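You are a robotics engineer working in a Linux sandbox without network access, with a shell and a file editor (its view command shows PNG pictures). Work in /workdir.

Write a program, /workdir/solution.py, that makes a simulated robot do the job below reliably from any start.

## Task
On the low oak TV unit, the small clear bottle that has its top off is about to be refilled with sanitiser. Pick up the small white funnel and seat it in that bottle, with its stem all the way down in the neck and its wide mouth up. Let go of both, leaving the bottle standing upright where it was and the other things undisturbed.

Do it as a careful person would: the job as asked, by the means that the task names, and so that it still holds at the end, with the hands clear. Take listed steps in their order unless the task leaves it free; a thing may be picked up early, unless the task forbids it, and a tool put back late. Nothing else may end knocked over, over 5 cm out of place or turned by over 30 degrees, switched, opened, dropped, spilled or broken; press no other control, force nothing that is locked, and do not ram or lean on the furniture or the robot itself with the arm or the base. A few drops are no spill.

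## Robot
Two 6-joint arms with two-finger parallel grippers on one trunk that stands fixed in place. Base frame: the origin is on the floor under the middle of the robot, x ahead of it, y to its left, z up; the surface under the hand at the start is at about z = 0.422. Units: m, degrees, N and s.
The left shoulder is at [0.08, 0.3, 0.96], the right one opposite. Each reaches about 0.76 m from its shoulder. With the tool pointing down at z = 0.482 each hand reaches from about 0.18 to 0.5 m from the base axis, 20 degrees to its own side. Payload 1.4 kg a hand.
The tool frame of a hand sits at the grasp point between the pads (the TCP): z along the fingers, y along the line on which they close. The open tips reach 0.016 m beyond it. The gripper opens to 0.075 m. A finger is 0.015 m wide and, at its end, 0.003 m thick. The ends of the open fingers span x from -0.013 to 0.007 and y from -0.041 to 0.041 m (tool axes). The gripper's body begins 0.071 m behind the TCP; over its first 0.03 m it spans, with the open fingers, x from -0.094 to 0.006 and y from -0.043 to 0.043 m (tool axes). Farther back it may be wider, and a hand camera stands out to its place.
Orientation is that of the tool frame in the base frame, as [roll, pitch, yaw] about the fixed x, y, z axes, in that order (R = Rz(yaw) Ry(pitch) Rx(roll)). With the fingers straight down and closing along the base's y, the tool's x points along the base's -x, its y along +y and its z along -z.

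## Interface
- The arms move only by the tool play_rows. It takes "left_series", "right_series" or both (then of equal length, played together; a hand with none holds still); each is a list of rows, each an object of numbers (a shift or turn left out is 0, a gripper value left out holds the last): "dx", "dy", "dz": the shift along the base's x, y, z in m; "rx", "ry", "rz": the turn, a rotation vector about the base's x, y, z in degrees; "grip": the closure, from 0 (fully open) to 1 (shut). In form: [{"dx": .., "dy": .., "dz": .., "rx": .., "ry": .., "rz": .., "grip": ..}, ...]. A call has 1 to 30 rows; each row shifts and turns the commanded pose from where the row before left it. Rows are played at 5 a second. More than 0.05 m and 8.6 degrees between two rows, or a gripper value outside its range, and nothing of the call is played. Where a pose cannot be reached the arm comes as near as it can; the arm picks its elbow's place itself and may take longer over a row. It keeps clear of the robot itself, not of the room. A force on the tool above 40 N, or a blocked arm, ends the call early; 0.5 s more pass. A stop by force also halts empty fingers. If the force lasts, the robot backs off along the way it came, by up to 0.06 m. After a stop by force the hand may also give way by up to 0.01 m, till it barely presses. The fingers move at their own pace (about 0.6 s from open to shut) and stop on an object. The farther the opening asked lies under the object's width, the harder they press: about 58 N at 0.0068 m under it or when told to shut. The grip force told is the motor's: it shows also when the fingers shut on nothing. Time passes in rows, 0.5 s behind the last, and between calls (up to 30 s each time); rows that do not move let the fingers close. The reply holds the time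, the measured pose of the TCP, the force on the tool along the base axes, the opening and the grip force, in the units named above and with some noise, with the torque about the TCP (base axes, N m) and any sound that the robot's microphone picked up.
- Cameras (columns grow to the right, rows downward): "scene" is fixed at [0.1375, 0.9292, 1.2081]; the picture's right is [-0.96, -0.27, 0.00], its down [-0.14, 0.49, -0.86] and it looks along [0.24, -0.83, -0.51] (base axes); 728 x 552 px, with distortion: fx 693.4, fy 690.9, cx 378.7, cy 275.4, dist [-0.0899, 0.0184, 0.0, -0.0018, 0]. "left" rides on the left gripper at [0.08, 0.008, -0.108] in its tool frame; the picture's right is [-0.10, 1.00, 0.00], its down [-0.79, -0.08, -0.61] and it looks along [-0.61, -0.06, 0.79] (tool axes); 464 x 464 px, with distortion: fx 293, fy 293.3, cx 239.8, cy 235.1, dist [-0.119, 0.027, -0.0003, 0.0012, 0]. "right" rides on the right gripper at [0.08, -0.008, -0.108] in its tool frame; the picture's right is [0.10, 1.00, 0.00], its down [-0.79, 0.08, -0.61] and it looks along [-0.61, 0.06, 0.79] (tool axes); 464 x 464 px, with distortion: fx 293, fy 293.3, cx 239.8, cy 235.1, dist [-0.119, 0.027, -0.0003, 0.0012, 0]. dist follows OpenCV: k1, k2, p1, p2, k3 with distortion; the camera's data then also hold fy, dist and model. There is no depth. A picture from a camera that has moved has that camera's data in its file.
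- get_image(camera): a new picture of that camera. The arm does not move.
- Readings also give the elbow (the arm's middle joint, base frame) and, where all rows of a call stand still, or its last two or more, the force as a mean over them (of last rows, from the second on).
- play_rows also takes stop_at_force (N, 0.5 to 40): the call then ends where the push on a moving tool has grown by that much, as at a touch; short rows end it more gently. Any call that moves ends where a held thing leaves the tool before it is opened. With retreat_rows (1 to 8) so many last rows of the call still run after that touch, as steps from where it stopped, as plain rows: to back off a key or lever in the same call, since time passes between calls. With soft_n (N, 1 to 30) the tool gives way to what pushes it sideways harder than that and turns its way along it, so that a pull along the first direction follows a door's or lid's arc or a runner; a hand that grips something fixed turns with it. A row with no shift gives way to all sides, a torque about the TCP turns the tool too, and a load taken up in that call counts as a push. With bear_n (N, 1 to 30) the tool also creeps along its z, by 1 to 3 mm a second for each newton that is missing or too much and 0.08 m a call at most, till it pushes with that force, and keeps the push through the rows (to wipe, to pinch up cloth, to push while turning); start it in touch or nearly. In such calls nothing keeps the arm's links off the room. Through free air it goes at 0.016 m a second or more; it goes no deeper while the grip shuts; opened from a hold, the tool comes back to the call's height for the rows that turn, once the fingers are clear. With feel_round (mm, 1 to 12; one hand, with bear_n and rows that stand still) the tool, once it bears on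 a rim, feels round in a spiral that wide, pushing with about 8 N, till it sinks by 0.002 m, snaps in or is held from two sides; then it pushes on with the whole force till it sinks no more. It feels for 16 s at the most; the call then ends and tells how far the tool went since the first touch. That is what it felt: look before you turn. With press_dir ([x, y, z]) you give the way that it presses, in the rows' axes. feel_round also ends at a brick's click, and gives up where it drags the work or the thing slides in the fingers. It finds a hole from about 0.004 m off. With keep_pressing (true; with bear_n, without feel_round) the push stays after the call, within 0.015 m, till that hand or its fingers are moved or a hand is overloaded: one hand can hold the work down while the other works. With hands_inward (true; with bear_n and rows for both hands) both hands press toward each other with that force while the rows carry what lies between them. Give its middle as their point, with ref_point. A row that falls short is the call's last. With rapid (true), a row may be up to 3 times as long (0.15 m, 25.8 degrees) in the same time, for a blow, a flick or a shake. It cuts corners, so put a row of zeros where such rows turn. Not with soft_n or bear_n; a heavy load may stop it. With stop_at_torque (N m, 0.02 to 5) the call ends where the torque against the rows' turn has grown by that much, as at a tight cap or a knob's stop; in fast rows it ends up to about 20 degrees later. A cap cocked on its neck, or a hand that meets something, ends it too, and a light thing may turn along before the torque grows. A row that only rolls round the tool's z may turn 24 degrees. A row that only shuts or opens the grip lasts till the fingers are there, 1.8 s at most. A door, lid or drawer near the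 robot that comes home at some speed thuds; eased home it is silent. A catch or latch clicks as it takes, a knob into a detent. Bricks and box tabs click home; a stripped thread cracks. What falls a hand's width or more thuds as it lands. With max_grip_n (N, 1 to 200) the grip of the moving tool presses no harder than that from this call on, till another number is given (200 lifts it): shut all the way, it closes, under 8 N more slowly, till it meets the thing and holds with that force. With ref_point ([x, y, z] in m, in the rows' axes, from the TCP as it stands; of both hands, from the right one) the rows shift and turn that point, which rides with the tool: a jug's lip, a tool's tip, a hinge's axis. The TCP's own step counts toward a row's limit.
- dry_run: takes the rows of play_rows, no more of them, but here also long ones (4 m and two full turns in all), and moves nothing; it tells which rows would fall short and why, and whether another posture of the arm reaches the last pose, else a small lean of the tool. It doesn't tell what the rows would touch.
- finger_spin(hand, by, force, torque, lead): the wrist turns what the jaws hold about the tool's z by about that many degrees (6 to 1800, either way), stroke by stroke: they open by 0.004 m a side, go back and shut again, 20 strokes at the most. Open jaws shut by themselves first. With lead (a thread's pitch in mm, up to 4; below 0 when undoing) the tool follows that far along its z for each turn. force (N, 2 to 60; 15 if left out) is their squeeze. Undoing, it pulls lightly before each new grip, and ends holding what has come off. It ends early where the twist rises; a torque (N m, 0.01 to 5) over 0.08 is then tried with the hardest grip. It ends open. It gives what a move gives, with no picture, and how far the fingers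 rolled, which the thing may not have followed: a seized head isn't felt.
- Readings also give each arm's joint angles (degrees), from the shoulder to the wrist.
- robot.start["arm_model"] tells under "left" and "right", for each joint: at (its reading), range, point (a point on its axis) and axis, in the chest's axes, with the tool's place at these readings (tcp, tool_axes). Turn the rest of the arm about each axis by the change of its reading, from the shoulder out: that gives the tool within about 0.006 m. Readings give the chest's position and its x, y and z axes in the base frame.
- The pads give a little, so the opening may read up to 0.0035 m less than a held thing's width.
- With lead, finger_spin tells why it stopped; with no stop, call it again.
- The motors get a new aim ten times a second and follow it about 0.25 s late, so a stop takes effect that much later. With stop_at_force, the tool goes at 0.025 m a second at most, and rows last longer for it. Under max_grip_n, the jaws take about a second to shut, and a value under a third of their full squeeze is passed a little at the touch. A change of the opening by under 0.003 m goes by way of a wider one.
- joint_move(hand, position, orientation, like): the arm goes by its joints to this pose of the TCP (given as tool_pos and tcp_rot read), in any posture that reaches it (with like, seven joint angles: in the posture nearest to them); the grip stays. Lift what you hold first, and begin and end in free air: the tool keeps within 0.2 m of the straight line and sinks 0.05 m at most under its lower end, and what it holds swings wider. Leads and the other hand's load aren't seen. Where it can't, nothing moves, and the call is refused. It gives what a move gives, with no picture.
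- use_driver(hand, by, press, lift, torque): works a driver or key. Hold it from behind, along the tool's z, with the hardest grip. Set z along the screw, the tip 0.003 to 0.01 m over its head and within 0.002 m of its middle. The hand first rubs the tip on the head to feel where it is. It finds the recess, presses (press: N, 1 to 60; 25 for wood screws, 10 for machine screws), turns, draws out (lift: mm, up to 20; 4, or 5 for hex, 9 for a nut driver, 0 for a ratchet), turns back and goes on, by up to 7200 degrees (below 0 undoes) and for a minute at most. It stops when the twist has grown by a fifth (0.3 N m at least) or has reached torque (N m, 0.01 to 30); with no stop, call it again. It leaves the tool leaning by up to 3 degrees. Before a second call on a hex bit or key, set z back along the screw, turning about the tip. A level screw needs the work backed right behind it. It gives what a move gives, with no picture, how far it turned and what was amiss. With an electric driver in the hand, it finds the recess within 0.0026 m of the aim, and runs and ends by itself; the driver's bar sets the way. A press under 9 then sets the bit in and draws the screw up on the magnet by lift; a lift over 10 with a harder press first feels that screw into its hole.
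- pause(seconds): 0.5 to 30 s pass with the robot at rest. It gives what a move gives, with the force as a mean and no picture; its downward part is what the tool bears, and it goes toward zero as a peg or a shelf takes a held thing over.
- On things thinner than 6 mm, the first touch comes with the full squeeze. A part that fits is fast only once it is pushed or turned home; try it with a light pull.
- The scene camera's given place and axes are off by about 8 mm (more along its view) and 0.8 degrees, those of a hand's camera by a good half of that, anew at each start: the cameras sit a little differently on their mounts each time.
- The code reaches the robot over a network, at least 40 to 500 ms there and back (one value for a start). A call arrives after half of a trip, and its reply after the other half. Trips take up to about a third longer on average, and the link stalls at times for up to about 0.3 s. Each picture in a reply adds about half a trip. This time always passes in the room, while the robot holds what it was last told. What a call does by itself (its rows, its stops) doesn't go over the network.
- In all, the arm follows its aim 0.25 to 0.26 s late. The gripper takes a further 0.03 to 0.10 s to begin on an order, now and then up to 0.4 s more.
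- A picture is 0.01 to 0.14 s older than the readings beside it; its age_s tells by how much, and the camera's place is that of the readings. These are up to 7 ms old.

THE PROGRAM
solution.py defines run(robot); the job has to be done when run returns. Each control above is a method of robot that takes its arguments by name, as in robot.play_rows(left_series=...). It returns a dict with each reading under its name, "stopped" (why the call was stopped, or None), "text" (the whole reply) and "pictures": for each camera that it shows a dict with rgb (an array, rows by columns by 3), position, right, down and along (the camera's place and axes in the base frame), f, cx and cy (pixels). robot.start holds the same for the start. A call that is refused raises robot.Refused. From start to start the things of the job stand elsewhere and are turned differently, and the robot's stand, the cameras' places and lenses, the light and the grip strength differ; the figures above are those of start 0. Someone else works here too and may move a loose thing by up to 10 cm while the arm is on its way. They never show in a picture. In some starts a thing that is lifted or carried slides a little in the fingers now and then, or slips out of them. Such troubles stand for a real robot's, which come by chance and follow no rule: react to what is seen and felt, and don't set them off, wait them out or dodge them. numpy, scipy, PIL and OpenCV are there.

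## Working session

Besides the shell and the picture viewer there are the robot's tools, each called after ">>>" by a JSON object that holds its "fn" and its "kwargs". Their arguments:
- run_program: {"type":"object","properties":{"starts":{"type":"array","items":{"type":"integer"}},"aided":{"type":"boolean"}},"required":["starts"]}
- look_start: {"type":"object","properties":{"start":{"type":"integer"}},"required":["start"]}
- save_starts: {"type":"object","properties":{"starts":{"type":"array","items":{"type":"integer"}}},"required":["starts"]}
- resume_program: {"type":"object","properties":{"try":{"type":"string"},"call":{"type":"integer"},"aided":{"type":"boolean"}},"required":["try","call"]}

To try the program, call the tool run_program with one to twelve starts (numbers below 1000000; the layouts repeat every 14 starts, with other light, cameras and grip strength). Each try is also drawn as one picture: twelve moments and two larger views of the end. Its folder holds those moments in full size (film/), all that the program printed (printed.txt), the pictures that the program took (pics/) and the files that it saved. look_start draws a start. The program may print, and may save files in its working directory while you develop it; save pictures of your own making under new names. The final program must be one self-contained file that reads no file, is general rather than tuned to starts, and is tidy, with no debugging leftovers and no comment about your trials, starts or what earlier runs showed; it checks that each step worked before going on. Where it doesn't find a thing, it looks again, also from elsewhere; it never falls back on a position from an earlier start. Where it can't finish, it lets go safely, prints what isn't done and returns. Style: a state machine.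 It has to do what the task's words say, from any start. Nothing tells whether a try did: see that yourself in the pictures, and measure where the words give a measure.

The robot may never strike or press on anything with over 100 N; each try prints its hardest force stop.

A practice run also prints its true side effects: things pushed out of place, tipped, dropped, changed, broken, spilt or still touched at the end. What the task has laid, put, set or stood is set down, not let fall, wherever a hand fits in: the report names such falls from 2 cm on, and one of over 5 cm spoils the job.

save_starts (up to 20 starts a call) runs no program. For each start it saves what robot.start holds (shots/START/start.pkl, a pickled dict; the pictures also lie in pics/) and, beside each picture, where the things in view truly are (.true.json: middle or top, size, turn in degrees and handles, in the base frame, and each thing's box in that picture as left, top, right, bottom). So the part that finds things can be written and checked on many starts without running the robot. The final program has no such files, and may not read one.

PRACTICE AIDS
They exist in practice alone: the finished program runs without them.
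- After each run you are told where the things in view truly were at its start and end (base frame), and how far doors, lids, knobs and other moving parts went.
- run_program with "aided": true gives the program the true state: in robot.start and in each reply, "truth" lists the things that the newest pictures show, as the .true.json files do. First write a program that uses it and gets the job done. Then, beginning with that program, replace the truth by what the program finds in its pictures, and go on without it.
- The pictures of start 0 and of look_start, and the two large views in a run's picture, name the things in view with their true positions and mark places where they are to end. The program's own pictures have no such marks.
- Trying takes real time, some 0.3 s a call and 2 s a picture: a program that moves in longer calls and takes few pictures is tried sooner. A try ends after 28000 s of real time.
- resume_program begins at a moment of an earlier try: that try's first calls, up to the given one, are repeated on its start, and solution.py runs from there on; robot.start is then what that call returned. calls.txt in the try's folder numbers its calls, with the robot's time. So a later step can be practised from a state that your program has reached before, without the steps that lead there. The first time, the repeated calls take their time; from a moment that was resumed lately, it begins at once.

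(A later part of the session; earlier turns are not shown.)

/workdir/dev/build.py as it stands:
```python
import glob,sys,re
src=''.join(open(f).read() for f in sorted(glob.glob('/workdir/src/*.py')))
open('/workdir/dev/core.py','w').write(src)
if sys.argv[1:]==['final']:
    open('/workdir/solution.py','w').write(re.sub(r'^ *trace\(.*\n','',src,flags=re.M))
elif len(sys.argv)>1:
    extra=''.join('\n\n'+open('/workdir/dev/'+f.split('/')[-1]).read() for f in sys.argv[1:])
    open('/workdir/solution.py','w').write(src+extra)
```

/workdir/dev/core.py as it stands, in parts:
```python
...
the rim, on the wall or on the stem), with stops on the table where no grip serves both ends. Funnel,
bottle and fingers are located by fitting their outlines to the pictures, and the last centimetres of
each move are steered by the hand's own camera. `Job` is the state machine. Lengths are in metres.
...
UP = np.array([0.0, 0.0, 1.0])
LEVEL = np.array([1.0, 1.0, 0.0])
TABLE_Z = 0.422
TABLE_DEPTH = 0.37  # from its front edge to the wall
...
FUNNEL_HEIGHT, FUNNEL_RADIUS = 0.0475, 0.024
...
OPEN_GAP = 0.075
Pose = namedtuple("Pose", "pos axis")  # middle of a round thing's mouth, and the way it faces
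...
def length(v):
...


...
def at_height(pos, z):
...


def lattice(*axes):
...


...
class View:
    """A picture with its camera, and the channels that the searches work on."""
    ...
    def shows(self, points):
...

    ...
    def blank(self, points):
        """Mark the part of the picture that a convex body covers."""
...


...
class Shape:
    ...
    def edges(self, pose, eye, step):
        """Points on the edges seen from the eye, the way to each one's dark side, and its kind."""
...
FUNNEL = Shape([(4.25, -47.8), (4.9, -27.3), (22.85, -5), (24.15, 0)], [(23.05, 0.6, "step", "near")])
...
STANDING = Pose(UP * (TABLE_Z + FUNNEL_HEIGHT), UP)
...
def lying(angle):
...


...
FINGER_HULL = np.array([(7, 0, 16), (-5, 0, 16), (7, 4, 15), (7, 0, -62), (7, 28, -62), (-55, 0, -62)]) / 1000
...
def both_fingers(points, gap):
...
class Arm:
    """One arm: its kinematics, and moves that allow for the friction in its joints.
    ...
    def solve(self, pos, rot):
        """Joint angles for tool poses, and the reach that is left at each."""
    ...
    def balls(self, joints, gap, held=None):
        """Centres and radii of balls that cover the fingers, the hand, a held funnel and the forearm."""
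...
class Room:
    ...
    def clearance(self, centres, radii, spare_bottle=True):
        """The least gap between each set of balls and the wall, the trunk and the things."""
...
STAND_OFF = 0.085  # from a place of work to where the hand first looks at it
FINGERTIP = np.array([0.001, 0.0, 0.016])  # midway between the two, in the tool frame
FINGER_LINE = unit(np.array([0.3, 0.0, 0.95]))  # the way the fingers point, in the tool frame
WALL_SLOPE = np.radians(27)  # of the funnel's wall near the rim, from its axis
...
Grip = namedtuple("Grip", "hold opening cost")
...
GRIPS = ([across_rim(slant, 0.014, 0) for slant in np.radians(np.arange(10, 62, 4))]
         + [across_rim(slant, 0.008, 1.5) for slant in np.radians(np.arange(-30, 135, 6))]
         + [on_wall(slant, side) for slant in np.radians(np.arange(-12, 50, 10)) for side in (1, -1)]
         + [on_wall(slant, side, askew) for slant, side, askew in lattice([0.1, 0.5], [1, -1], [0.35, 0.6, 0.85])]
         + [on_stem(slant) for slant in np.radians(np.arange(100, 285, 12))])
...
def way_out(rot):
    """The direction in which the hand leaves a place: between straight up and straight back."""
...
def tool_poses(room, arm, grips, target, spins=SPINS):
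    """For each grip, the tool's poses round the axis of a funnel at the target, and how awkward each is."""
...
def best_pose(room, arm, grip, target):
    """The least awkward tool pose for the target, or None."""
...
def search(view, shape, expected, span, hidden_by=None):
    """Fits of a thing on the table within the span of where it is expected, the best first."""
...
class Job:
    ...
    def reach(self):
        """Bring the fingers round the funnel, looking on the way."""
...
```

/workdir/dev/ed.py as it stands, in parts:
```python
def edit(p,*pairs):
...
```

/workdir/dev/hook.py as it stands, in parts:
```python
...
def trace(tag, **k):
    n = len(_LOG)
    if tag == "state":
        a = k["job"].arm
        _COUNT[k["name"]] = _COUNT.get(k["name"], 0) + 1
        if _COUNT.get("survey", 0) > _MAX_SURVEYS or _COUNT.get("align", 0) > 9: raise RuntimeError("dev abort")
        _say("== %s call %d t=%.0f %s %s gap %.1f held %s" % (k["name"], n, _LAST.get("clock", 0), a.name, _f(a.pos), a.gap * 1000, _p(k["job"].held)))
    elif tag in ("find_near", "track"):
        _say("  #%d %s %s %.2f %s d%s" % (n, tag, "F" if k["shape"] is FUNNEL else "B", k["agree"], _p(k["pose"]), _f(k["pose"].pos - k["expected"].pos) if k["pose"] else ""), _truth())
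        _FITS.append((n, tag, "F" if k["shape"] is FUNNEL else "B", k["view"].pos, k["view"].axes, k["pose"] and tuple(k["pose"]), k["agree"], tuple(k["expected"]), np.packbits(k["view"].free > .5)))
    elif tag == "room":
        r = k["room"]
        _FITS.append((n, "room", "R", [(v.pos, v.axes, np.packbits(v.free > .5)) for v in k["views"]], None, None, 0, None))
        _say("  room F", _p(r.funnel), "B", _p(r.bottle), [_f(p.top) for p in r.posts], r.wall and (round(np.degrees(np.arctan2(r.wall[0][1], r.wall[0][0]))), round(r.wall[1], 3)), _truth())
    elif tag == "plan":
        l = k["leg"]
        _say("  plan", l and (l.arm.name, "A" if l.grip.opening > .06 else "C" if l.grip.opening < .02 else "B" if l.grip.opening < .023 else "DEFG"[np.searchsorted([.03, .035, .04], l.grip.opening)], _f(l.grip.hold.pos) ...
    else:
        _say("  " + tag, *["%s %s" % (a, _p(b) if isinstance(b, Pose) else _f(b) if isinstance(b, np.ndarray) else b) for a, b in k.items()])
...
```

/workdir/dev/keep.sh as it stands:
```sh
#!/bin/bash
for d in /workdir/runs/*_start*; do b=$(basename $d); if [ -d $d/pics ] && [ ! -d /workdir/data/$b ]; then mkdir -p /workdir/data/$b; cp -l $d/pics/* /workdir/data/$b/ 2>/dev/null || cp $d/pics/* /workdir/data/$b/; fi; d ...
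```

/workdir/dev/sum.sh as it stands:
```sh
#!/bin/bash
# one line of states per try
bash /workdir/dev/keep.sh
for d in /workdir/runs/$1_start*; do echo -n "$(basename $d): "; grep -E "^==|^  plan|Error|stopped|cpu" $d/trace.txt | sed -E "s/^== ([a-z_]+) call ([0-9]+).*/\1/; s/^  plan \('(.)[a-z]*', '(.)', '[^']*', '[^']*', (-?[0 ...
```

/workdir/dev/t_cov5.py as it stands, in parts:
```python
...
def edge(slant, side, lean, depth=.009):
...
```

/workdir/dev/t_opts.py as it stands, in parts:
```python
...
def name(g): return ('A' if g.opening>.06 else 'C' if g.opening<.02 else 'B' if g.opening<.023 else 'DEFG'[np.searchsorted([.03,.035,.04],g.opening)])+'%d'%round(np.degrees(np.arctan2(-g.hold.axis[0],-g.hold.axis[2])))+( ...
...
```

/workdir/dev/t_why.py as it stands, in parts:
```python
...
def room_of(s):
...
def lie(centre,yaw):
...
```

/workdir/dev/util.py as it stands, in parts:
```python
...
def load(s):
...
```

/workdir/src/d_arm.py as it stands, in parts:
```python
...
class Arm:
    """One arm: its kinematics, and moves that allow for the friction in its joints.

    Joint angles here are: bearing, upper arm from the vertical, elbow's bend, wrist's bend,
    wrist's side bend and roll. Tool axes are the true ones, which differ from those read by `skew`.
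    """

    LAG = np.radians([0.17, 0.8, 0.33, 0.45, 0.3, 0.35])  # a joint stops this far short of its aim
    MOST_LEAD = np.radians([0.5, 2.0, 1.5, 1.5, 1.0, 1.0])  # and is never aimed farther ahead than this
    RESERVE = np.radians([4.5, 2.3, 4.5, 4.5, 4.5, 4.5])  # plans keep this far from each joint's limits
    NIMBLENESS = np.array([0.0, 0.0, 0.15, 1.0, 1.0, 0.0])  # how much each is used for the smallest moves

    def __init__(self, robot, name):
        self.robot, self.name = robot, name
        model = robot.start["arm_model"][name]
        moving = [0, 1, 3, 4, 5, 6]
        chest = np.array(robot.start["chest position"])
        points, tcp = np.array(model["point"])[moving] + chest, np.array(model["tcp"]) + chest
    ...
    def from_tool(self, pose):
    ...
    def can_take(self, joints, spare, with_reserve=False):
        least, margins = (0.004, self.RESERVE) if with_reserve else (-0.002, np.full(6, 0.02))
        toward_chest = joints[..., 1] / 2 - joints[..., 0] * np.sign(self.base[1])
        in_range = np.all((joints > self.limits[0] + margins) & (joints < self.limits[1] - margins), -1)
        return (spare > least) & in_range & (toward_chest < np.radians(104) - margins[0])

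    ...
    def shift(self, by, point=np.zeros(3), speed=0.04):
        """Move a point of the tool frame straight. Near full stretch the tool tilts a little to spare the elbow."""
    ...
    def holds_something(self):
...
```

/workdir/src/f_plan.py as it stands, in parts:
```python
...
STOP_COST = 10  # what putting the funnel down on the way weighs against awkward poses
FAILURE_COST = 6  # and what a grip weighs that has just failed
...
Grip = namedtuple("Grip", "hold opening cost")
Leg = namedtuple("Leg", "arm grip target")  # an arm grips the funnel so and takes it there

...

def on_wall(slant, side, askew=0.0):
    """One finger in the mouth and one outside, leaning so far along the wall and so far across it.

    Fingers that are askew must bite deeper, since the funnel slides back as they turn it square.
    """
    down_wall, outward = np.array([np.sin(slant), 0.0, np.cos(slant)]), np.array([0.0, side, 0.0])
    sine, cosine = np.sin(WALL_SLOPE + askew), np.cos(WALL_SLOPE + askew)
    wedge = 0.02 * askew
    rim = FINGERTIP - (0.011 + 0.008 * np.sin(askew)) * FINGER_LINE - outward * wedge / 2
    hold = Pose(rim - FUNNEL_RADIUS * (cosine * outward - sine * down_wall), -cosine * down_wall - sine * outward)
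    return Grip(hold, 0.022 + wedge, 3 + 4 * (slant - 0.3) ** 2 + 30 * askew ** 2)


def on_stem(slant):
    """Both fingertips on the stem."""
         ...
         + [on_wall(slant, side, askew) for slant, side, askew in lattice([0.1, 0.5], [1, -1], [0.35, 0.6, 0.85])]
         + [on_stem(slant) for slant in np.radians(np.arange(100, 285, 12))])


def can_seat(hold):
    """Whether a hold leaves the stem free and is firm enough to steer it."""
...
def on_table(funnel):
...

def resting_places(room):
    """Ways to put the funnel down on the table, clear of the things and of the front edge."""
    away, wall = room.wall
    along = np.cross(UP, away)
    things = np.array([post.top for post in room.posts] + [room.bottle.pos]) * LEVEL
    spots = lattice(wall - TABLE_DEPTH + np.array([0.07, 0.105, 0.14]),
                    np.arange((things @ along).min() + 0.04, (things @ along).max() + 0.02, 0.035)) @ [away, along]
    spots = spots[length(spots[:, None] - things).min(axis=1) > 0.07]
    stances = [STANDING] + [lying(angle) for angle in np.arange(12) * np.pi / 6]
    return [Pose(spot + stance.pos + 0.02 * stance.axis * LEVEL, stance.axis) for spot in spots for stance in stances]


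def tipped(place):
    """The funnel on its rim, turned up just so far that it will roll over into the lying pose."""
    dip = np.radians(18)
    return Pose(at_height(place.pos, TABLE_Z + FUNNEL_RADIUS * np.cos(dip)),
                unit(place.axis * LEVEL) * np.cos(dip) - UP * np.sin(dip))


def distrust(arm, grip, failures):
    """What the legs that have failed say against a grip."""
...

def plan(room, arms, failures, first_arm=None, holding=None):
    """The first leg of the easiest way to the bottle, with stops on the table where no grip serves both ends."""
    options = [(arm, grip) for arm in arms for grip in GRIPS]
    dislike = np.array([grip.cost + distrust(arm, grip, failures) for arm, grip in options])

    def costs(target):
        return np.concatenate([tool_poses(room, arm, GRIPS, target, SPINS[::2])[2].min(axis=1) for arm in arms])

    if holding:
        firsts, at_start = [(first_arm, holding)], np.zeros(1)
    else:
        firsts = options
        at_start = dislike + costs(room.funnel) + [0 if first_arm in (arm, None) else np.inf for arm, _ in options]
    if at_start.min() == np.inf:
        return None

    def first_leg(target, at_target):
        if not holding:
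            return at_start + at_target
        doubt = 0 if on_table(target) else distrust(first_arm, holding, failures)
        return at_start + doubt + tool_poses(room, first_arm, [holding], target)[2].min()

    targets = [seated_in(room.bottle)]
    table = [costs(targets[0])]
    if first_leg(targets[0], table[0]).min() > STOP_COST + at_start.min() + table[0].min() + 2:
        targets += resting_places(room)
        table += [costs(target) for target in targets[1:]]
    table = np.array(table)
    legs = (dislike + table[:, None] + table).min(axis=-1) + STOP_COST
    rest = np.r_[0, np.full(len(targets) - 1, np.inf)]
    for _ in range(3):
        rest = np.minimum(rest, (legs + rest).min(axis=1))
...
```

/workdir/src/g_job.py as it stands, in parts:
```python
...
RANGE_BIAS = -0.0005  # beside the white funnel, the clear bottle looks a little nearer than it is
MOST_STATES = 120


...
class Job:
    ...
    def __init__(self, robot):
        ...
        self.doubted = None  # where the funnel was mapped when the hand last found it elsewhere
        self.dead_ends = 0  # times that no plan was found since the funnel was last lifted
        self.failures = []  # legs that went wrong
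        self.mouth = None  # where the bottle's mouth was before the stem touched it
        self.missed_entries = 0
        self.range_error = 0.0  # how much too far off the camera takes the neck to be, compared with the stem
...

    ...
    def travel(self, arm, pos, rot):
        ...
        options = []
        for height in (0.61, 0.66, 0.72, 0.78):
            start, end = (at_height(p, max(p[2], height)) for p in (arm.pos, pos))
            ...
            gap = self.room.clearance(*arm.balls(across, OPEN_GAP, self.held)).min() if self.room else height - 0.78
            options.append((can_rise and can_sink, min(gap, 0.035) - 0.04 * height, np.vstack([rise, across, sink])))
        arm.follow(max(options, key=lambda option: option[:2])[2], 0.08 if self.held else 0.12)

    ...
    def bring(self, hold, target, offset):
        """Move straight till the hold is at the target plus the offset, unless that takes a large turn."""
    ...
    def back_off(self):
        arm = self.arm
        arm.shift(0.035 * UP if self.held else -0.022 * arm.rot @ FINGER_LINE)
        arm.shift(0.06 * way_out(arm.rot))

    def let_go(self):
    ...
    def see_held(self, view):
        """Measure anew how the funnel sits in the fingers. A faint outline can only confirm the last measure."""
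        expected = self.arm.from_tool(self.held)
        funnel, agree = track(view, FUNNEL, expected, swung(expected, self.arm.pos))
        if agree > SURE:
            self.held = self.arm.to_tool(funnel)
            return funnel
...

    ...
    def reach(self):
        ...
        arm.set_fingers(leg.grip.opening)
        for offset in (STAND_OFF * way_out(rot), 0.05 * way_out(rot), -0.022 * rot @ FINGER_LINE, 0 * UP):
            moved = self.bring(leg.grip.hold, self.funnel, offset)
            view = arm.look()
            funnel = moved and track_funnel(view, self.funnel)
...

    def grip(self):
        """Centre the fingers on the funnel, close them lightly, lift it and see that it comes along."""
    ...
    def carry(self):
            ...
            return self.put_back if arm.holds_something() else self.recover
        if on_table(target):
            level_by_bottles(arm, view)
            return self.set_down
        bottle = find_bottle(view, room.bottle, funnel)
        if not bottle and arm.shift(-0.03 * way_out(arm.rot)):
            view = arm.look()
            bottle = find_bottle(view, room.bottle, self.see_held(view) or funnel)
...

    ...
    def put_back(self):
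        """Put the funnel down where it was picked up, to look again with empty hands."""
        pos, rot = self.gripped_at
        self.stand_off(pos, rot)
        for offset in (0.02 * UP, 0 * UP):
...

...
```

```bash
cd /workdir; bash dev/sum.sh 031; grep -E "^==|plan|cost|stopped|room|shut|track F|find_near" runs/031_start101/trace.txt | cut -c1-200 | head -90
```

```text
031_start101: survey choose (rC100>444) approach reach (rC100>444) grip rethink recover survey choose (rA108>444) approach reach (rA102>444) grip carry set_down survey choose (lD29>469) approach reach (lB48>538) grip carry align enter withdraw enter insert check finish cpu 127 t=459
== survey call 0 t=0 left [308.8 329.5 800.2] gap 75.2 held None
  room F [451.0 6.9 444.2]<yaw 30 tilt 67> B [432.6 64.7 513.0][0.0 0.0] ['[623.2 67.3 546.0]', '[558.9 6.4 546.0]', '[401.8 -162.7 622.0]', '[401.8 -162.7 672.0]'] (-43, np.float64(0.598))  TF[434, -
== choose call 13 t=99 left [310.5 331.4 800.5] gap 75.2 held None
  cost total 40.2 rest 16.2
  plan ('right', 'C', '[-34.8 0.0 17.8]', '[-98.5 0.0 17.4]', 100, '[366.6 -51.0 444.2]<yaw 30 tilt 67>')
== approach call 14 t=131 right [279.8 -299.2 800.8] gap 75.1 held None
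  #16 find_near F 0.96 [453.4 14.6 446.2]<yaw 31 tilt 65> d[2.4 7.7 2.0]  TF[434, -7, 435] t67 TB[435, 63] t0
== reach call 16 t=136 right [394.7 -24.2 522.3] gap 75.1 held None
  cost total 37.8 rest 16.1
  plan ('right', 'C', '[-34.8 0.0 17.8]', '[-98.5 0.0 17.4]', 100, '[366.4 -44.9 444.2]<yaw 30 tilt 67>')
  #20 track F 0.98 [450.6 13.1 444.1]<yaw 31 tilt 67> d[-0.1 0.0 0.7]  TF[434, -7, 435] t67 TB[435, 63] t0
  #22 track F 0.95 [451.0 12.2 444.2]<yaw 31 tilt 67> d[0.4 -0.9 0.1]  TF[434, -7, 435] t67 TB[435, 63] t0
  #24 track F 0.98 [451.1 12.6 444.3]<yaw 30 tilt 67> d[0.1 0.4 0.0]  TF[434, -7, 435] t67 TB[435, 63] t0
  #26 track F 0.94 [451.1 12.6 443.6]<yaw 30 tilt 69> d[-0.0 0.0 -0.6]  TF[434, -7, 435] t67 TB[435, 63] t0
== grip call 26 t=156 right [414.2 -6.7 443.1] gap 18.9 held None
  #34 track F 0.95 [451.2 12.3 444.8]<yaw 30 tilt 68> d[0.2 -0.3 -0.1]  TF[434, -7, 435] t67 TB[435, 63] t0
  #41 track F 0.91 [451.4 12.4 444.9]<yaw 30 tilt 68> d[0.2 0.1 0.1]  TF[434, -7, 435] t67 TB[435, 63] t0
  #48 track F 0.91 [451.6 12.3 444.8]<yaw 30 tilt 67> d[0.2 -0.1 -0.1]  TF[434, -7, 435] t67 TB[435, 63] t0
  #55 track F 0.95 [451.5 12.1 444.8]<yaw 30 tilt 68> d[-0.0 -0.2 -0.0]  TF[434, -7, 435] t67 TB[435, 63] t0
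  shut gap 0.0079
  #62 track F 0.54 [439.5 -11.1 490.0][18.9 -4.2] d[-18.0 -19.6 25.3]  TF[440, -11, 453] t67 TB[435, 63] t0
== rethink call 63 t=201 right [414.1 -8.9 444.4] gap 7.9 held None
== recover call 63 t=201 right [414.1 -8.9 444.4] gap 7.9 held None
== survey call 67 t=209 right [392.3 -19.0 519.4] gap 75.0 held None
  room F [446.3 1.9 444.2]<yaw 30 tilt 67> B [428.5 60.3 513.0][0.0 0.0] ['[614.3 58.6 546.0]', '[554.2 1.0 546.0]', '[401.1 -165.0 622.0]', '[401.1 -165.0 672.0]'] (-43, np.float64(0.598))  TF[433, -
== choose call 78 t=230 right [282.5 -301.1 801.5] gap 75.0 held None
  cost total 38.9 rest 16.5
  plan ('right', 'A', '[-1.4 0.0 8.4]', '[-95.1 0.0 30.9]', 108, '[365.1 -52.6 444.2]<yaw 30 tilt 67>')
== approach call 78 t=230 right [282.5 -301.1 801.5] gap 75.0 held None
  #80 find_near F 0.95 [451.1 15.0 444.2]<yaw 37 tilt 66> d[4.8 13.1 0.0]  TF[433, -8, 435] t67 TB[435, 63] t0
== reach call 80 t=265 right [415.7 -19.8 527.9] gap 75.0 held None
  cost total 37.1 rest 16.1
  plan ('right', 'A', '[-1.4 0.0 8.4]', '[-97.8 0.0 20.8]', 102, '[367.8 -41.1 444.2]<yaw 30 tilt 67>')
  #84 track F 0.94 [449.8 12.9 442.6]<yaw 37 tilt 67> d[0.9 -0.4 -0.1]  TF[433, -8, 435] t67 TB[435, 63] t0
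  #86 track F 0.92 [448.9 13.9 442.4]<yaw 37 tilt 67> d[-1.0 1.0 -0.2]  TF[433, -8, 435] t67 TB[435, 63] t0
  #88 track F 0.87 [447.9 13.9 443.1]<yaw 37 tilt 67> d[-1.0 -0.0 0.8]  TF[433, -8, 435] t67 TB[435, 63] t0
  #90 track F 0.80 [449.1 16.6 441.8]<yaw 37 tilt 68> d[1.4 2.8 -1.3]  TF[433, -8, 435] t67 TB[435, 63] t0
== grip call 90 t=283 right [443.0 7.2 448.0] gap 60.1 held None
  #92 track F 0.88 [449.2 17.4 441.7]<yaw 37 tilt 68> d[-0.0 0.7 -0.3]  TF[433, -8, 435] t67 TB[435, 63] t0
  shut gap 0.046
  #99 track F 0.90 [448.6 16.8 461.6]<yaw 37 tilt 67> d[-0.9 -1.2 0.4]  TF[431, -7, 454] t67 TB[435, 63] t0
== carry call 99 t=295 right [443.9 11.6 468.5] gap 46.0 held [-1.6 0.7 9.7]<yaw 179 tilt 77>
  #102 track F 0.88 [339.2 -47.5 524.2]<yaw 30 tilt 68> d[-1.2 -0.5 0.8]  TF[321, -65, 514] t68 TB[435, 63] t0
== set_down call 102 t=303 right [333.8 -49.3 530.3] gap 46.0 held [-1.0 0.5 8.3]<yaw 179 tilt 77>
  #104 track F 0.85 [366.7 -41.5 471.1]<yaw 30 tilt 68> d[-0.0 -0.0 -0.0]  TF[349, -59, 461] t67 TB[435, 63] t0
  #106 track F 0.86 [367.7 -41.2 448.9]<yaw 30 tilt 67> d[0.3 0.2 -0.2]  TF[350, -59, 439] t67 TB[435, 63] t0
== survey call 111 t=318 right [336.9 -47.1 523.9] gap 74.8 held None
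  room F [369.3 -54.0 444.2]<yaw 15 tilt 67> B [428.8 62.8 513.0][0.0 0.0] ['[555.0 -4.2 546.0]', '[615.7 54.8 546.0]', '[395.2 -165.5 622.0]', '[395.2 -165.5 672.0]'] (-44, np.float64(0.588))  TF[354
== choose call 122 t=338 right [283.0 -301.9 801.2] gap 74.8 held None
  cost total 20.3 rest 10.1
  plan ('left', 'D', '[5.3 19.9 18.3]', '[-32.7 73.2 -59.8]', 29, '[540.7 140.1 469.5][0.0 0.0]')
== approach call 123 t=369 left [309.2 329.3 801.6] gap 75.2 held None
  #125 find_near F 0.98 [374.2 -59.8 447.3]<yaw 19 tilt 67> d[4.9 -5.8 3.2]  TF[354, -58, 435] t67 TB[435, 63] t0
== reach call 125 t=374 left [362.5 -21.0 547.6] gap 75.2 held None
  cost total 10.8 rest 0.0
  plan ('left', 'B', '[5.8 21.4 12.8]', '[-66.2 45.4 -59.6]', 48, '[432.6 56.7 538.5][0.0 0.0]')
  #129 track F 0.97 [376.6 -57.4 447.1]<yaw 20 tilt 66> d[3.5 2.8 -0.3]  TF[354, -58, 435] t67 TB[435, 63] t0
  #131 track F 0.96 [371.2 -57.7 445.3]<yaw 19 tilt 68> d[-2.4 0.7 -1.8]  TF[354, -58, 435] t67 TB[435, 63] t0
  #133 track F 0.91 [371.3 -57.3 444.6]<yaw 19 tilt 68> d[0.0 0.4 -0.7]  TF[354, -58, 435] t67 TB[435, 63] t0
  #135 track F 0.79 [370.6 -56.6 444.6]<yaw 19 tilt 68> d[-0.8 0.7 0.1]  TF[353, -58, 435] t67 TB[435, 63] t0
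== grip call 135 t=391 left [361.2 -60.0 469.2] gap 21.2 held None
  #137 track F 0.84 [370.7 -56.5 444.2]<yaw 19 tilt 67> d[-0.0 0.1 -0.4]  TF[353, -58, 435] t67 TB[435, 63] t0
  shut gap 0.0049
  #144 track F 0.89 [366.5 -52.1 463.1]<yaw 19 tilt 66> d[-0.2 0.5 1.7]  TF[347, -55, 452] t66 TB[435, 63] t0
== carry call 144 t=403 left [359.8 -57.5 485.0] gap 4.8 held [6.0 20.4 10.2]<yaw 148 tilt 128>
  #147 track F 0.89 [399.5 78.8 613.5][0.3 -0.3] d[0.0 0.3 -0.0]  TF[397, 82, 596] t3 TB[435, 63] t0
  #147 find_near B 0.93 [434.8 57.4 509.2][0.8 0.4] d[2.2 0.7 -3.8]  TF[397, 82, 596] t3 TB[435, 63] t0
== align call 147 t=412 left [378.0 69.0 615.2] gap 4.8 held [6.2 20.6 10.1]<yaw 148 tilt 128>
  #149 track F 0.87 [434.8 58.9 586.5][-0.0 -0.3] d[-0.0 -0.0 -0.0]  TF[431, 61, 569] t3 TB[435, 63] t0
  #151 track F 0.87 [436.4 61.5 568.2][-0.2 0.0] d[-0.0 0.0 0.0]  TF[433, 64, 550] t2 TB[435, 63] t0
== enter call 151 t=417 left [414.8 51.8 569.8] gap 4.8 held [6.1 20.6 10.1]<yaw 148 tilt 128>
  #153 track F 0.86 [443.5 56.6 562.4][-0.3 0.1] d[-0.1 0.1 0.0]  TF[440, 59, 544] t2 TB[435, 63] t0
  #155 track F 0.86 [443.8 56.0 562.5][-0.6 0.2] d[-0.0 0.0 0.0]  TF[441, 58, 544] t2 TB[435, 63] t0
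  #157 track F 0.84 [442.7 57.3 559.0][-0.4 0.1] d[0.1 -0.1 -0.0]  TF[439, 60, 541] t2 TB[435, 63] t0
  #159 track F 0.83 [441.6 58.2 558.5][-0.3 0.0] d[0.0 -0.0 0.0]  TF[438, 61, 540] t2 TB[435, 63] t0
  #161 track F 0.83 [439.9 59.3 557.7][-0.1 -0.2] d[-0.2 0.2 0.1]  TF[437, 62, 539] t2 TB[435, 63] t0
  #163 track F 0.82 [437.3 60.6 555.0][0.2 -0.4] d[-0.0 0.1 0.0]  TF[434, 64, 537] t3 TB[435, 63] t0
  #165 track F 0.87 [437.2 61.4 554.7][-0.3 -0.2] d[0.1 -0.1 0.0]  TF[434, 64, 536] t2 TB[435, 63] t0
  #167 track F 0.88 [437.3 62.0 554.3][-0.7 -0.3] d[-0.1 0.1 0.2]  TF[435, 64, 536] t2 TB[435, 63] t0
  #169 track F 0.86 [437.0 61.3 554.4][-1.0 -0.5] d[-0.0 -0.0 0.0]  TF[435, 64, 536] t2 TB[436, 63] t1
== withdraw call 169 t=430 left [415.6 51.5 555.6] gap 4.8 held [6.1 20.6 9.7]<yaw 149 tilt 128>
  #171 track F 0.88 [433.7 62.9 568.5][-1.0 -0.6] d[0.2 -0.2 -0.1]  TF[431, 67, 550] t2 TB[435, 63] t0
== enter call 171 t=432 left [412.1 53.3 569.7] gap 4.8 held [5.9 20.6 9.9]<yaw 149 tilt 128>
  #173 track F 0.87 [443.5 51.7 563.3][-1.4 -0.1] d[0.0 0.0 -0.0]  TF[442, 55, 545] t2 TB[435, 63] t0
  #175 track F 0.86 [444.2 51.8 563.1][-1.6 0.0] d[-0.0 0.0 0.0]  TF[442, 55, 545] t2 TB[435, 63] t0
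  #177 track F 0.85 [443.8 52.0 563.3][-1.5 0.0] d[-0.0 0.1 0.0]  TF[442, 56, 545] t2 TB[435, 63] t0
  #179 track F 0.86 [447.0 51.9 565.7][-2.3 0.4] d[0.1 -0.1 -0.0]  TF[445, 55, 547] t2 TB[435, 63] t0
  #181 track F 0.85 [445.0 52.9 562.8][-2.2 0.3] d[-0.1 0.1 0.0]  TF[443, 56, 544] t2 TB[435, 63] t0
  #183 track F 0.90 [443.5 53.8 561.0][-2.0 0.2] d[0.1 -0.1 -0.0]  TF[442, 57, 543] t2 TB[435, 63] t0
  #185 track F 0.83 [438.8 57.9 556.0][-1.4 -0.4] d[-0.1 0.1 0.0]  TF[437, 61, 538] t2 TB[435, 63] t0
```

```bash
cd /workdir/dev; cat > t_vis.py <<'E'
from t_why import *
room,arms=room_of(3); a=arms[0]; d,T=load(3)
for g in GRIPS:
    v=View(d['pictures']['left']); v.pos,v.axes=a.camera_pos,a.camera_axes
    gap=.046 if g.opening>.06 else .008 if g.opening<.02 else .005
    for f in both_fingers(FINGER_HULL,gap): v.blank(f)
    v.blank(lattice([0.007, -0.06], [-0.075, 0.075], [-0.062, -0.1]))
    print(name(g),'%.2f'%v.shows(FUNNEL.edges(g.hold,v.pos,.002)[0]).mean(),end='; ')
E
python3 t_vis.py; cat > t_reach.py <<'E'
from t_why import *
import core
def wall(slant, side, askew, bite):
    down_wall, outward = np.array([np.sin(slant), 0.0, np.cos(slant)]), np.array([0.0, side, 0.0])
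    sine, cosine = np.sin(WALL_SLOPE + askew), np.cos(WALL_SLOPE + askew)
    wedge = 0.02 * askew
    rim = FINGERTIP - (bite + 0.008 * np.sin(askew)) * FINGER_LINE - outward * wedge / 2
    hold = Pose(rim - FUNNEL_RADIUS * (cosine * outward - sine * down_wall), -cosine * down_wall - sine * outward)
    return Grip(hold, 0.022 + abs(wedge), 3 + 4 * (slant - 0.3) ** 2 + 30 * askew ** 2)
room,arms=room_of(9); a=arms[0]; room.posts=[]; room.wall=None; room.bottle=None
def most(grips,yaw,res):
    Arm.RESERVE=np.radians([4.5,res,4.5,4.5,4.5,4.5]); lo,hi=.5,.65; nm=''
    for _ in range(8):
        r=(lo+hi)/2; st=lying(np.radians(180+yaw)); F=Pose(at_height(a.base,0)+[r,0,0]+st.pos-.0205*np.array([1,0,0])*0+.0205*st.axis*LEVEL,st.axis)
        c=tool_poses(room,a,grips,F)[2].min(1)
        if np.isfinite(c.min()): lo=r; nm=name(grips[c.argmin()])
        else: hi=r
    return '%.0f %-7s'%(lo*1000,nm)
mk=lambda bite,ask,sl=(-.2,.1,.3,.5,.8):[wall(s,d,k,bite) for s in sl for d in(1,-1) for k in ask]
sets=[('now',GRIPS,2.3),('res.5',GRIPS,.5),('fine11',GRIPS+mk(.011,(0,.18,.35,.6)),.5),('bite6',GRIPS+mk(.006,(0,.35,.6)),.5),('bite6f',GRIPS+mk(.006,(-.2,0,.18,.35,.48,.6)),.5),('bite4f',GRIPS+mk(.004,(-.2,0,.18,.35,.48,.6)),.5)]
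print('\nyaw',[s[0] for s in sets])
for yaw in(0,15,30,45,60,75,90,105,120,150,180):
    print(yaw,*[most(g,yaw,res) for n,g,res in sets])
E
time python3 t_reach.py
```

```text
A10 0.74; A14 0.77; A18 0.77; A22 0.75; A26 0.75; A30 0.74; A34 0.74; A38 0.75; A42 0.76; A46 0.77; A50 0.77; A54 0.77; A58 0.77; A-30' 0.73; A-24' 0.72; A-18' 0.71; A-12' 0.72; A-6' 0.75; A0' 0.75; A6' 0.76; A12' 0.79; A18' 0.78; A24' 0.78; A30' 0.79; A36' 0.79; A42' 0.78; A48' 0.79; A54' 0.80; A60' 0.78; A66' 0.76; A72' 0.76; A78' 0.76; A84' 0.75; A90' 0.76; A96' 0.77; A102' 0.76; A108' 0.78; A114' 0.72; A120' 0.71; A126' 0.71; A132' 0.71; B-12+ 0.76; B-12- 0.81; B-2+ 0.77; B-2- 0.83; B8+ 0.80; B8- 0.83; B18+ 0.81; B18- 0.83; B28+ 0.83; B28- 0.86; B38+ 0.85; B38- 0.86; B48+ 0.90; B48- 0.86; D6+ 0.71; E6 0.68; F6 0.70; D6- 0.77; E6 0.67; F6 0.69; D29+ 0.79; E29 0.78; F29 0.75; D29- 0.81; E29 0.76; F29 0.78; C100+ 0.09; C112+ 0.20; C124+ 0.33; C136+ 0.62; C148+ 0.67; C160+ 0.72; C172+ 0.75; C-176+ 0.71; C-164+ 0.69; C-152+ 0.71; C-140+ 0.75; C-128+ 0.74; C-116+ 0.72; C-104+ 0.80; C-92+ 0.79; C-80+ 0.79; 
yaw ['now', 'res.5', 'fine11', 'bite6', 'bite6f', 'bite4f']
0 597 B8-     602 B8-     602 B8-     608 B17-    608 B17-    611 B17-   
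15 598 B8-     603 B18+    603 B17+    610 B17+    610 B17+    613 B17+   
30 594 B-12-   600 B-12-   601 D17+    607 B-11-   608 D17+    611 D17+   
45 594 D6+     599 D6+     600 D17+    607 D17+    607 D6+     610 D6+    
60 593 D6+     598 D6+     598 D6+     605 D6+     606 E6      609 E6     
75 591 E6      596 E6      596 E6      604 E6      604 E6      607 E6     
90 584 E6      590 F6      590 F6      597 E6      597 E6      600 E6     
105 583 F6      587 F6      587 F6      587 F6      587 F6      587 F6     
120 573 F6      577 F6      577 F6      577 F6      577 F6      577 F6     
150 548 C112+   553 C112+   553 C112+   553 C112+   553 C112+   553 C112+  
180 564 C112+   570 C112+   570 C112+   570 C112+   570 C112+   570 C112+  
real	0m8.510s
user	0m8.292s
sys	0m0.359s
```

```bash
cd /workdir; cat > dev/exp7.py <<'E'
def run(robot):
    s = robot.start
    print(sorted(s)); print(s["text"][:1500])
    r = robot.play_rows(right_series=[{"dz": 0.01}] * 3 + [{"dx": 0.0}] * 2); print(r["stopped"], r["text"][:900])
E
cp dev/exp7.py solution.py
```

```text
(no output)
```

>>> {"fn": "resume_program", "kwargs": {"try": "028_start101", "call": 144, "aided": true}}

```text
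start 101: the program ran to its end; ended at 448 s after 1 calls; force stops 0; side effects: funnel tipped; funnel is still touched; picture: runs/032_start101/film.png
truly, at the start (base frame, m): small funnel middle [0.511, -0.025, 0.445], turned -47.0 degrees; small white-topped spray bottle middle [0.435, 0.063, 0.467], turned -90.0 degrees; large black pump head middle [0.409, -0.158, 0.654], slid to -0.0 (shut 0.0, open 0.014); large black pump top middle [0.405, -0.163, 0.531], turned 165.0 degrees; large black-topped pump bottle middle [0.405, -0.163, 0.52], turned 165.0 degrees; small pink pump middle [0.565, -0.005, 0.533], slid to -0.0 (shut 0.0, open 0.006); pink spray button middle [0.623, 0.057, 0.533], slid to -0.0 (shut 0.0, open 0.005); pink pump top middle [0.561, -0.001, 0.474], turned -41.0 degrees; clear spray cover middle [0.623, 0.057, 0.529], turned -35.0 degrees; pink spray top middle [0.623, 0.057, 0.475], turned -35.0 degrees; small pink-topped lotion bottle middle [0.561, -0.001, 0.467], turned -41.0 degrees; small pink-topped spray bottle middle [0.623, 0.057, 0.467], turned -35.0 degrees
truly, at the end (base frame, m): small funnel middle [0.313, -0.074, 0.666], turned -67.0 degrees; small white-topped spray bottle middle [0.435, 0.063, 0.467], turned -90.0 degrees; large black pump head middle [0.409, -0.158, 0.654], slid to -0.0 (shut 0.0, open 0.014); large black pump top middle [0.405, -0.163, 0.531], turned 165.0 degrees; large black-topped pump bottle middle [0.405, -0.163, 0.52], turned 165.0 degrees; small pink pump middle [0.565, -0.005, 0.533], slid to -0.0 (shut 0.0, open 0.006); pink pump top middle [0.561, -0.001, 0.474], turned -41.0 degrees; small pink-topped lotion bottle middle [0.561, -0.001, 0.467], turned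 -41.0 degrees; pink spray button middle [0.623, 0.057, 0.533], slid to -0.0 (shut 0.0, open 0.005); clear spray cover middle [0.623, 0.057, 0.529], turned -35.0 degrees; pink spray top middle [0.623, 0.057, 0.475], turned -35.0 degrees; small pink-topped spray bottle middle [0.623, 0.057, 0.467], turned -35.0 degrees
truly, parts that move: large black pump head slides from 0 (shut) to 14 (open) mm: -0 at the start, -0 to -0 on the way, -0 at the end; small pink pump slides from 0 (shut) to 6 (open) mm: -0 at the start, -0 to -0 on the way, -0 at the end; pink spray button slides from 0 (shut) to 5 (open) mm: -0 at the start, -0 to -0 on the way, -0 at the end; white spray button slides from 0 (shut) to 5 (open) mm: -0 at the start, -0 to -0 on the way, -0 at the end
['arm_model', 'chest axes', 'chest position', 'clock', 'left_elbow', 'left_finger_gap', 'left_force', 'left_ft_torque', 'left_grip_force', 'left_joint angles', 'left_tcp_rot', 'left_tool_pos', 'pictures', 'right hand out of reach, approached as far as the arm can', "right joints allow a turn about the tool's z of", 'right_elbow', 'right_finger_gap', 'right_force', 'right_ft_torque', 'right_grip_force', 'right_joint angles', 'right_tcp_rot', 'right_tool_pos', 'stopped', 'text', 'truth']
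clock: 446.5
left_tool_pos: [0.3125, 0.3299, 0.8015]
left_tcp_rot: [-179.0, -1.3, 144.7]
left_force: [0.8, -0.9, -0.6]
left_ft_torque: [-0.06, 0.05, 0.01]
left_finger_gap: 0.0752
left_grip_force: 0.1
left_joint angles: [-0.9, 19.4, 0.0, 126.3, 36.0, 90.0, -36.2]
left_elbow: [0.1666, 0.3028, 1.2079]
right_tool_pos: [0.328, -0.0592, 0.6545]
right_tcp_rot: [-173.4, 44.7, -149.9]
right_force: [1.0, 1.0, -0.5]
right_ft_torque: [0.0, 0.01, -0.03]
right_finger_gap: 0.0457
right_grip_force: 7.8
right_joint angles: [49.3, 55.2, 0.0, 139.1, -55.7, 109.8, 14.4]
right_elbow: [0.2143, -0.12, 1.1126]
right hand out of reach, approached as far as the arm can: row 23 (row 23: the arm would meet the robot's body; short by 0.004 m and 0.0 degrees)
right joints allow a turn about the tool's z of: [50.0, 0.0]
chest position: [-0.0, -0.0001, 0.9599]
chest axes: [[1.0, 0.0, 0.0], [0.0, 1.0, 0.0], [0.0, 0.0, 1.0]]
None clock: 448.0
left_tool_pos: [0.3125, 0.3299, 0.8015]
left_tcp_rot: [-179.0, -1.3, 144.7]
left_force: [0.3, -0.7, 0.5]
left_mean force: [0.49, -0.65, -0.3]
left_ft_torque: [0.02, 0.02, -0.03]
left_finger_gap: 0.0752
left_grip_force: 0.1
left_joint angles: [-0.9, 19.4, 0.0, 126.3, 36.0, 90.0, -36.2]
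left_elbow: [0.1666, 0.3028, 1.2079]
right_tool_pos: [0.325, -0.0616, 0.6775]
right_tcp_rot: [-173.3, 44.3, -149.7]
right_force: [1.9, -0.1, -3.2]
right_mean force: [1.02, 0.3, -3.84]
right_ft_torque: [0.03, -0.02, 0.02]
right_finger_gap: 0.0457
right_grip_force: 8.0
right_joint angles: [49.4, 48.7, 0.0, 141.9, -51.6, 109.7, 14.4]
right_elbow: [0.2001, -0.1343, 1.135]
right joints allow a turn about the tool's z of: [60.0, -20.0]
chest position: [-0.0, -0.0001, 0.9599]
chest axes: [[1.0, 0.0, 0.0], [0.0, 1.0, 0.0], [0.0, 0.0, 1.0]]
```

```bash
cd /workdir; grep -l "stopped why" runs/0[2-3]*/trace.txt; cd dev; cat > t_body.py <<'E'
from t_why import *
import re
# body clearance of my model over all logged readings, and the stops
rows=[]
for f in sorted(glob.glob('/workdir/runs/0[1-3]*/log.pkl')):
    L=pickle.load(open(f,'rb'))
    if 'arm_model' not in L['start']: continue
    for n,(name,k,r) in enumerate(L['log'],1):
        if 'out of reach' in r.get('text',''):
            side='left' if 'left_series' in k else 'right'
            print(f.split('/')[-2],n,side,r[side+'_joint angles'],re.search(r'out of reach.*',r['text'])[0][45:190])
E
python3 t_body.py | tail -30
python3 - <<'E'
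from t_why import *
room,arms=room_of(3); a=arms[1]
g=[g for g in GRIPS if name(g)=="A102'"][0]
F=lie([.432,-.008],35); st=lying(np.radians(30)); T=Pose(np.r_[.367,-.045,0]+st.pos,st.axis)
p0,r0=best_pose(room,a,g,F); p1,r1=best_pose(room,a,g,T); p0=p0+.02*UP; p1=p1+STAND_OFF*way_out(r1)
for h in(.53,.55,.57,.61,.66,.72,.78):
    s,e=at_height(p0,max(h,p0[2])),at_height(p1,max(h,p1[2]))
    q=np.linspace(a.solve(s,r0)[0],a.solve(e,r1)[0],20); c,r=a.balls(q,OPEN_GAP,g.hold)
    x,z=c[...,0],c[...,2]
    body=np.minimum(np.maximum(x-.14,np.abs(z-.86)-.07),length(c*LEVEL)-.11)-r
    print(h,'all %.0f body %.0f'%(1000*room.clearance(c,r).min(),1000*body.min()),np.degrees(q[0]).round(),np.degrees(q[-1]).round())
E
```

```text
runs/020_start16/trace.txt
runs/023_start32/trace.txt
runs/024_start25/trace.txt
015_start39 45 right [61.0, 101.4, 0.0, 59.3, 34.1, 113.9, -102.0] n: row 6 (row 6: the arm would meet the robot's body; short by 0.003 m and 0.0 degrees)
015_start39 47 right [60.6, 101.9, 0.0, 58.7, 34.3, 114.0, -102.4] n: row 3 (row 3: the arm would meet the robot's body; short by 0.004 m and 0.0 degrees)
0.53 all 12 body 55 [ 38.  85.  71. -10.  -2.   3.] [ 50.  80.  98. -27. -23.  16.]
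0.55 all 23 body 54 [ 38.  81.  74. -10.  -2.   3.] [ 50.  76. 101. -26. -23.  16.]
0.57 all 23 body 51 [38. 77. 78. -9. -2.  3.] [ 50.  71. 104. -25. -23.  16.]
0.61 all 33 body 46 [38. 69. 83. -6. -2.  3.] [ 50.  62. 109. -21. -23.  16.]
0.66 all 43 body 43 [38. 60. 87. -1. -2.  3.] [ 50.  51. 114. -14. -23.  16.]
0.72 all 43 body 43 [38. 49. 90.  7. -2.  3.] [ 50.  37. 117.  -4. -23.  16.]
0.78 all 43 body 43 [38. 40. 89. 16. -2.  3.] [ 50.  25. 116.   9. -23.  16.]
```

```bash
cd /workdir; cp -r src dev/old/src_ctx9a; grep -E "grip miss" runs/031_start101/trace.txt | head -5; cd dev; python3 - <<'E'
from ed import edit
edit('d_arm.py',
 ("RESERVE = np.radians([4.5, 2.3, 4.5, 4.5, 4.5, 4.5])  # plans keep this far from each joint's limits",
  "RESERVE = np.radians([4.5, 1.2, 4.5, 4.5, 4.5, 4.5])  # plans keep this far from each joint's limits"),
 ("(-0.002, np.full(6, 0.02))", "(-0.002, self.RESERVE / 4)"))
edit('f_plan.py',
 ('Leg = namedtuple("Leg", "arm grip target")  # an arm grips the funnel so and takes it there',
  '# An arm grips the funnel so and takes it there. A tug stays low over the table.\nLeg = namedtuple("Leg", "arm grip target is_tug", defaults=[False])'),
 ("def on_wall(slant, side, askew=0.0):", "def on_wall(slant, side, askew=0.0, bite=0.011):"),
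 ("(0.011 + 0.008 * np.sin(askew))", "(bite + 0.008 * np.sin(askew))"),
 ("""         + [on_stem(slant) for slant in np.radians(np.arange(100, 285, 12))])
""", """         + [on_stem(slant) for slant in np.radians(np.arange(100, 285, 12))])
# These take only the brink of the rim: they reach farther, but aren't trusted to carry the funnel.
TUGS = [on_wall(*lean, bite=0.005) for lean in lattice([0.0, 0.3, 0.6], [1, -1], [0.0, 0.2, 0.4, 0.6])]
"""),
 (('def resting_places(room):', 'def tipped(place):'),
  '''def free_spots(room):
    """Places on the table that are clear of the things and of the front edge."""
    away, wall = room.wall
    along = np.cross(UP, away)
    things = np.array([post.top for post in room.posts] + [room.bottle.pos]) * LEVEL
    spots = lattice(wall - TABLE_DEPTH + np.array([0.07, 0.105, 0.14]),
                    np.arange((things @ along).min() + 0.04, (things @ along).max() + 0.02, 0.035)) @ [away, along]
    return spots[length(spots[:, None] - things).min(axis=1) > 0.07]


def resting(spot, stance):
    return Pose(spot + UP * stance.pos[2] + 0.02 * stance.axis * LEVEL, stance.axis)


'''),
 ('''def plan(room, arms, failures, first_arm=None, holding=None):''',
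  '''def plan_tug(room, arm, failures):
    """What it costs to draw the funnel a little nearer to an arm, and that leg."""
    funnel = room.funnel
    costs = tool_poses(room, arm, TUGS, funnel)[2].min(axis=1)
    costs += [STOP_COST + grip.cost + distrust(arm, grip, failures) for grip in TUGS]
    places = [resting(spot, funnel) for spot in free_spots(room)]
    nearer = [place for place in places if length(place.pos - arm.base) < length(funnel.pos - arm.base) - 0.025]
    target = min(nearer, key=lambda place: length(place.pos - funnel.pos), default=None)
    if not target or length(target.pos - funnel.pos) > 0.11:
        return np.inf, None
    return costs.min(), Leg(arm, TUGS[costs.argmin()], target, True)


def plan(room, arms, failures, first_arm=None, holding=None):'''),
 ('''    if at_start.min() == np.inf:
        return None
''','''        tug_cost, tug = min((plan_tug(room, arm, failures) for arm in arms if first_arm in (arm, None)),
                            key=lambda option: option[0])
        if tug_cost < at_start.min():
            return tug
    if at_start.min() == np.inf:
        return None
'''),
 ("        targets += resting_places(room)\n",
  "        stances = [STANDING] + [lying(angle) for angle in np.arange(12) * np.pi / 6]\n"
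  "        targets += [resting(spot, stance) for spot in free_spots(room) for stance in stances]\n"),
 ('''        if not holding:
            return at_start + at_target
        doubt = 0 if on_table(target) else distrust(first_arm, holding, failures)
        return at_start + doubt + tool_poses(room, first_arm, [holding], target)[2].min()
''','''        if on_table(target):
            doubt = sum(FAILURE_COST / 2 for leg in failures if length(leg.target.pos - target.pos) < 0.03)
        else:
            doubt = distrust(first_arm, holding, failures) if holding else 0
        return at_start + doubt + (tool_poses(room, first_arm, [holding], target)[2].min() if holding else at_target)
'''))
edit('g_job.py',
 ("for height in (0.61, 0.66, 0.72, 0.78):", "for height, dislike in TRAVEL_HEIGHTS:"),
 ("min(gap, 0.035) - 0.04 * height,", "min(gap, 0.035) - dislike,"),
 ("MOST_STATES = 120\n", "# Heights to travel at, each with the clearance that it must gain to be chosen. The lowest relies on the map.\nTRAVEL_HEIGHTS = ((0.55, 0.025), (0.61, 0.0), (0.66, 0.002), (0.72, 0.0045), (0.78, 0.007))\nMOST_STATES = 120\n"),
 ('''        arm.shift(0.035 * UP if self.held else -0.022 * arm.rot @ FINGER_LINE)
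        arm.shift(0.06 * way_out(arm.rot))
''','''        if arm.pos[2] < TABLE_Z + 0.17:
            arm.shift(0.035 * UP if self.held else -0.022 * arm.rot @ FINGER_LINE)
            arm.shift(0.06 * way_out(arm.rot))
'''),
 ('''        expected = self.arm.from_tool(self.held)
        funnel, agree''','''        expected = self.arm.from_tool(self.held)
        if view.shows(FUNNEL.edges(expected, view.pos, 0.003)[0]).mean() < 0.4:  # hidden by the fingers
            return expected if self.arm.holds_something() else None
        funnel, agree'''),
 ('''        for offset in (STAND_OFF * way_out(rot), 0.05 * way_out(rot), -0.022 * rot @ FINGER_LINE, 0 * UP):
            moved = self.bring(leg.grip.hold, self.funnel, offset)
''','''        back = -rot @ FINGER_LINE
        for offset in (STAND_OFF * way_out(rot), 0.05 * way_out(rot), 0.022 * back, 0 * back):
            moved = any(self.bring(leg.grip.hold, self.funnel, offset + short * back) for short in (0, 0.002, 0.004))
'''),
 ('''        self.dead_ends = 0
        return self.carry if''','''        self.dead_ends = 0
        if self.leg.is_tug:
            return self.set_down
        return self.carry if'''),
 ('''        pos, rot = self.gripped_at
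''','''        self.failures.append(self.leg)
        pos, rot = self.gripped_at
'''))
E
cat ed.py; sed -n '/^def free_spots/,/^def tipped/p' ../src/f_plan.py; cd /workdir; sed -i 's/_say("  plan", l and (l.arm.name, "A" if/_say("  plan", l and (l.arm.name, "T" if l.is_tug else "A" if/' dev/hook.py; python3 dev/build.py dev/hook.py dev/resume.py; python3 dev/lint.py
```

```text
  grip miss [-1.0 -1.0 3.5]
  grip miss [-0.8 -1.5 2.7]
  grip miss [-0.8 -1.5 2.7]
  grip miss [-0.9 -1.5 2.8]
  grip miss [-3.7 3.2 2.9]
def edit(p,*pairs):
    p='/workdir/src/'+p; s=open(p).read()
    for a,b in pairs:
        if isinstance(a,tuple):
            i=s.index(a[0]); j=s.index(a[1],i); s=s[:i]+b+s[j:]
        else:
            assert s.count(a)==1,(s.count(a),a); s=s.replace(a,b)
    open(p,'w').write(s)
def free_spots(room):
    """Places on the table that are clear of the things and of the front edge."""
    away, wall = room.wall
    along = np.cross(UP, away)
    things = np.array([post.top for post in room.posts] + [room.bottle.pos]) * LEVEL
    spots = lattice(wall - TABLE_DEPTH + np.array([0.07, 0.105, 0.14]),
                    np.arange((things @ along).min() + 0.04, (things @ along).max() + 0.02, 0.035)) @ [away, along]
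    return spots[length(spots[:, None] - things).min(axis=1) > 0.07]


def resting(spot, stance):
    return Pose(spot + UP * stance.pos[2] + 0.02 * stance.axis * LEVEL, stance.axis)


def tipped(place):
lines 1591 True True True
long 604 212 trace("follow", move=self.chain(path[-1])[0] - self.chain(pa
long 1068 124 trace("find_near", view=view, shape=shape, pose=fits and fit
long 1210 121 trace("neck", depth=round(self.depth() * 1000, 1), miss=-sel
long 1525 128 return _f(p.pos) + "<yaw %.0f tilt %.0f>" % (np.degrees(np.a
long 1532 135 if t["name"] == "small white-topped spray bottle": out += " 
long 1540 151 _say("== %s call %d t=%.0f %s %s gap %.1f held %s" % (k["nam
long 1542 185 _say("  #%d %s %s %.2f %s d%s" % (n, tag, "F" if k["shape"] 
long 1543 199 _FITS.append((n, tag, "F" if k["shape"] is FUNNEL else "B", 
long 1546 124 _FITS.append((n, "room", "R", [(v.pos, v.axes, np.packbits(v
long 1547 190 _say("  room F", _p(r.funnel), "B", _p(r.bottle), [_f(p.top)
long 1550 359 _say("  plan", l and (l.arm.name, "T" if l.is_tug else "A" i
long 1552 141 _say("  " + tag, *["%s %s" % (a, _p(b) if isinstance(b, Pose
unused ['_', '__getattr__', '__init__']
undefined set()
```

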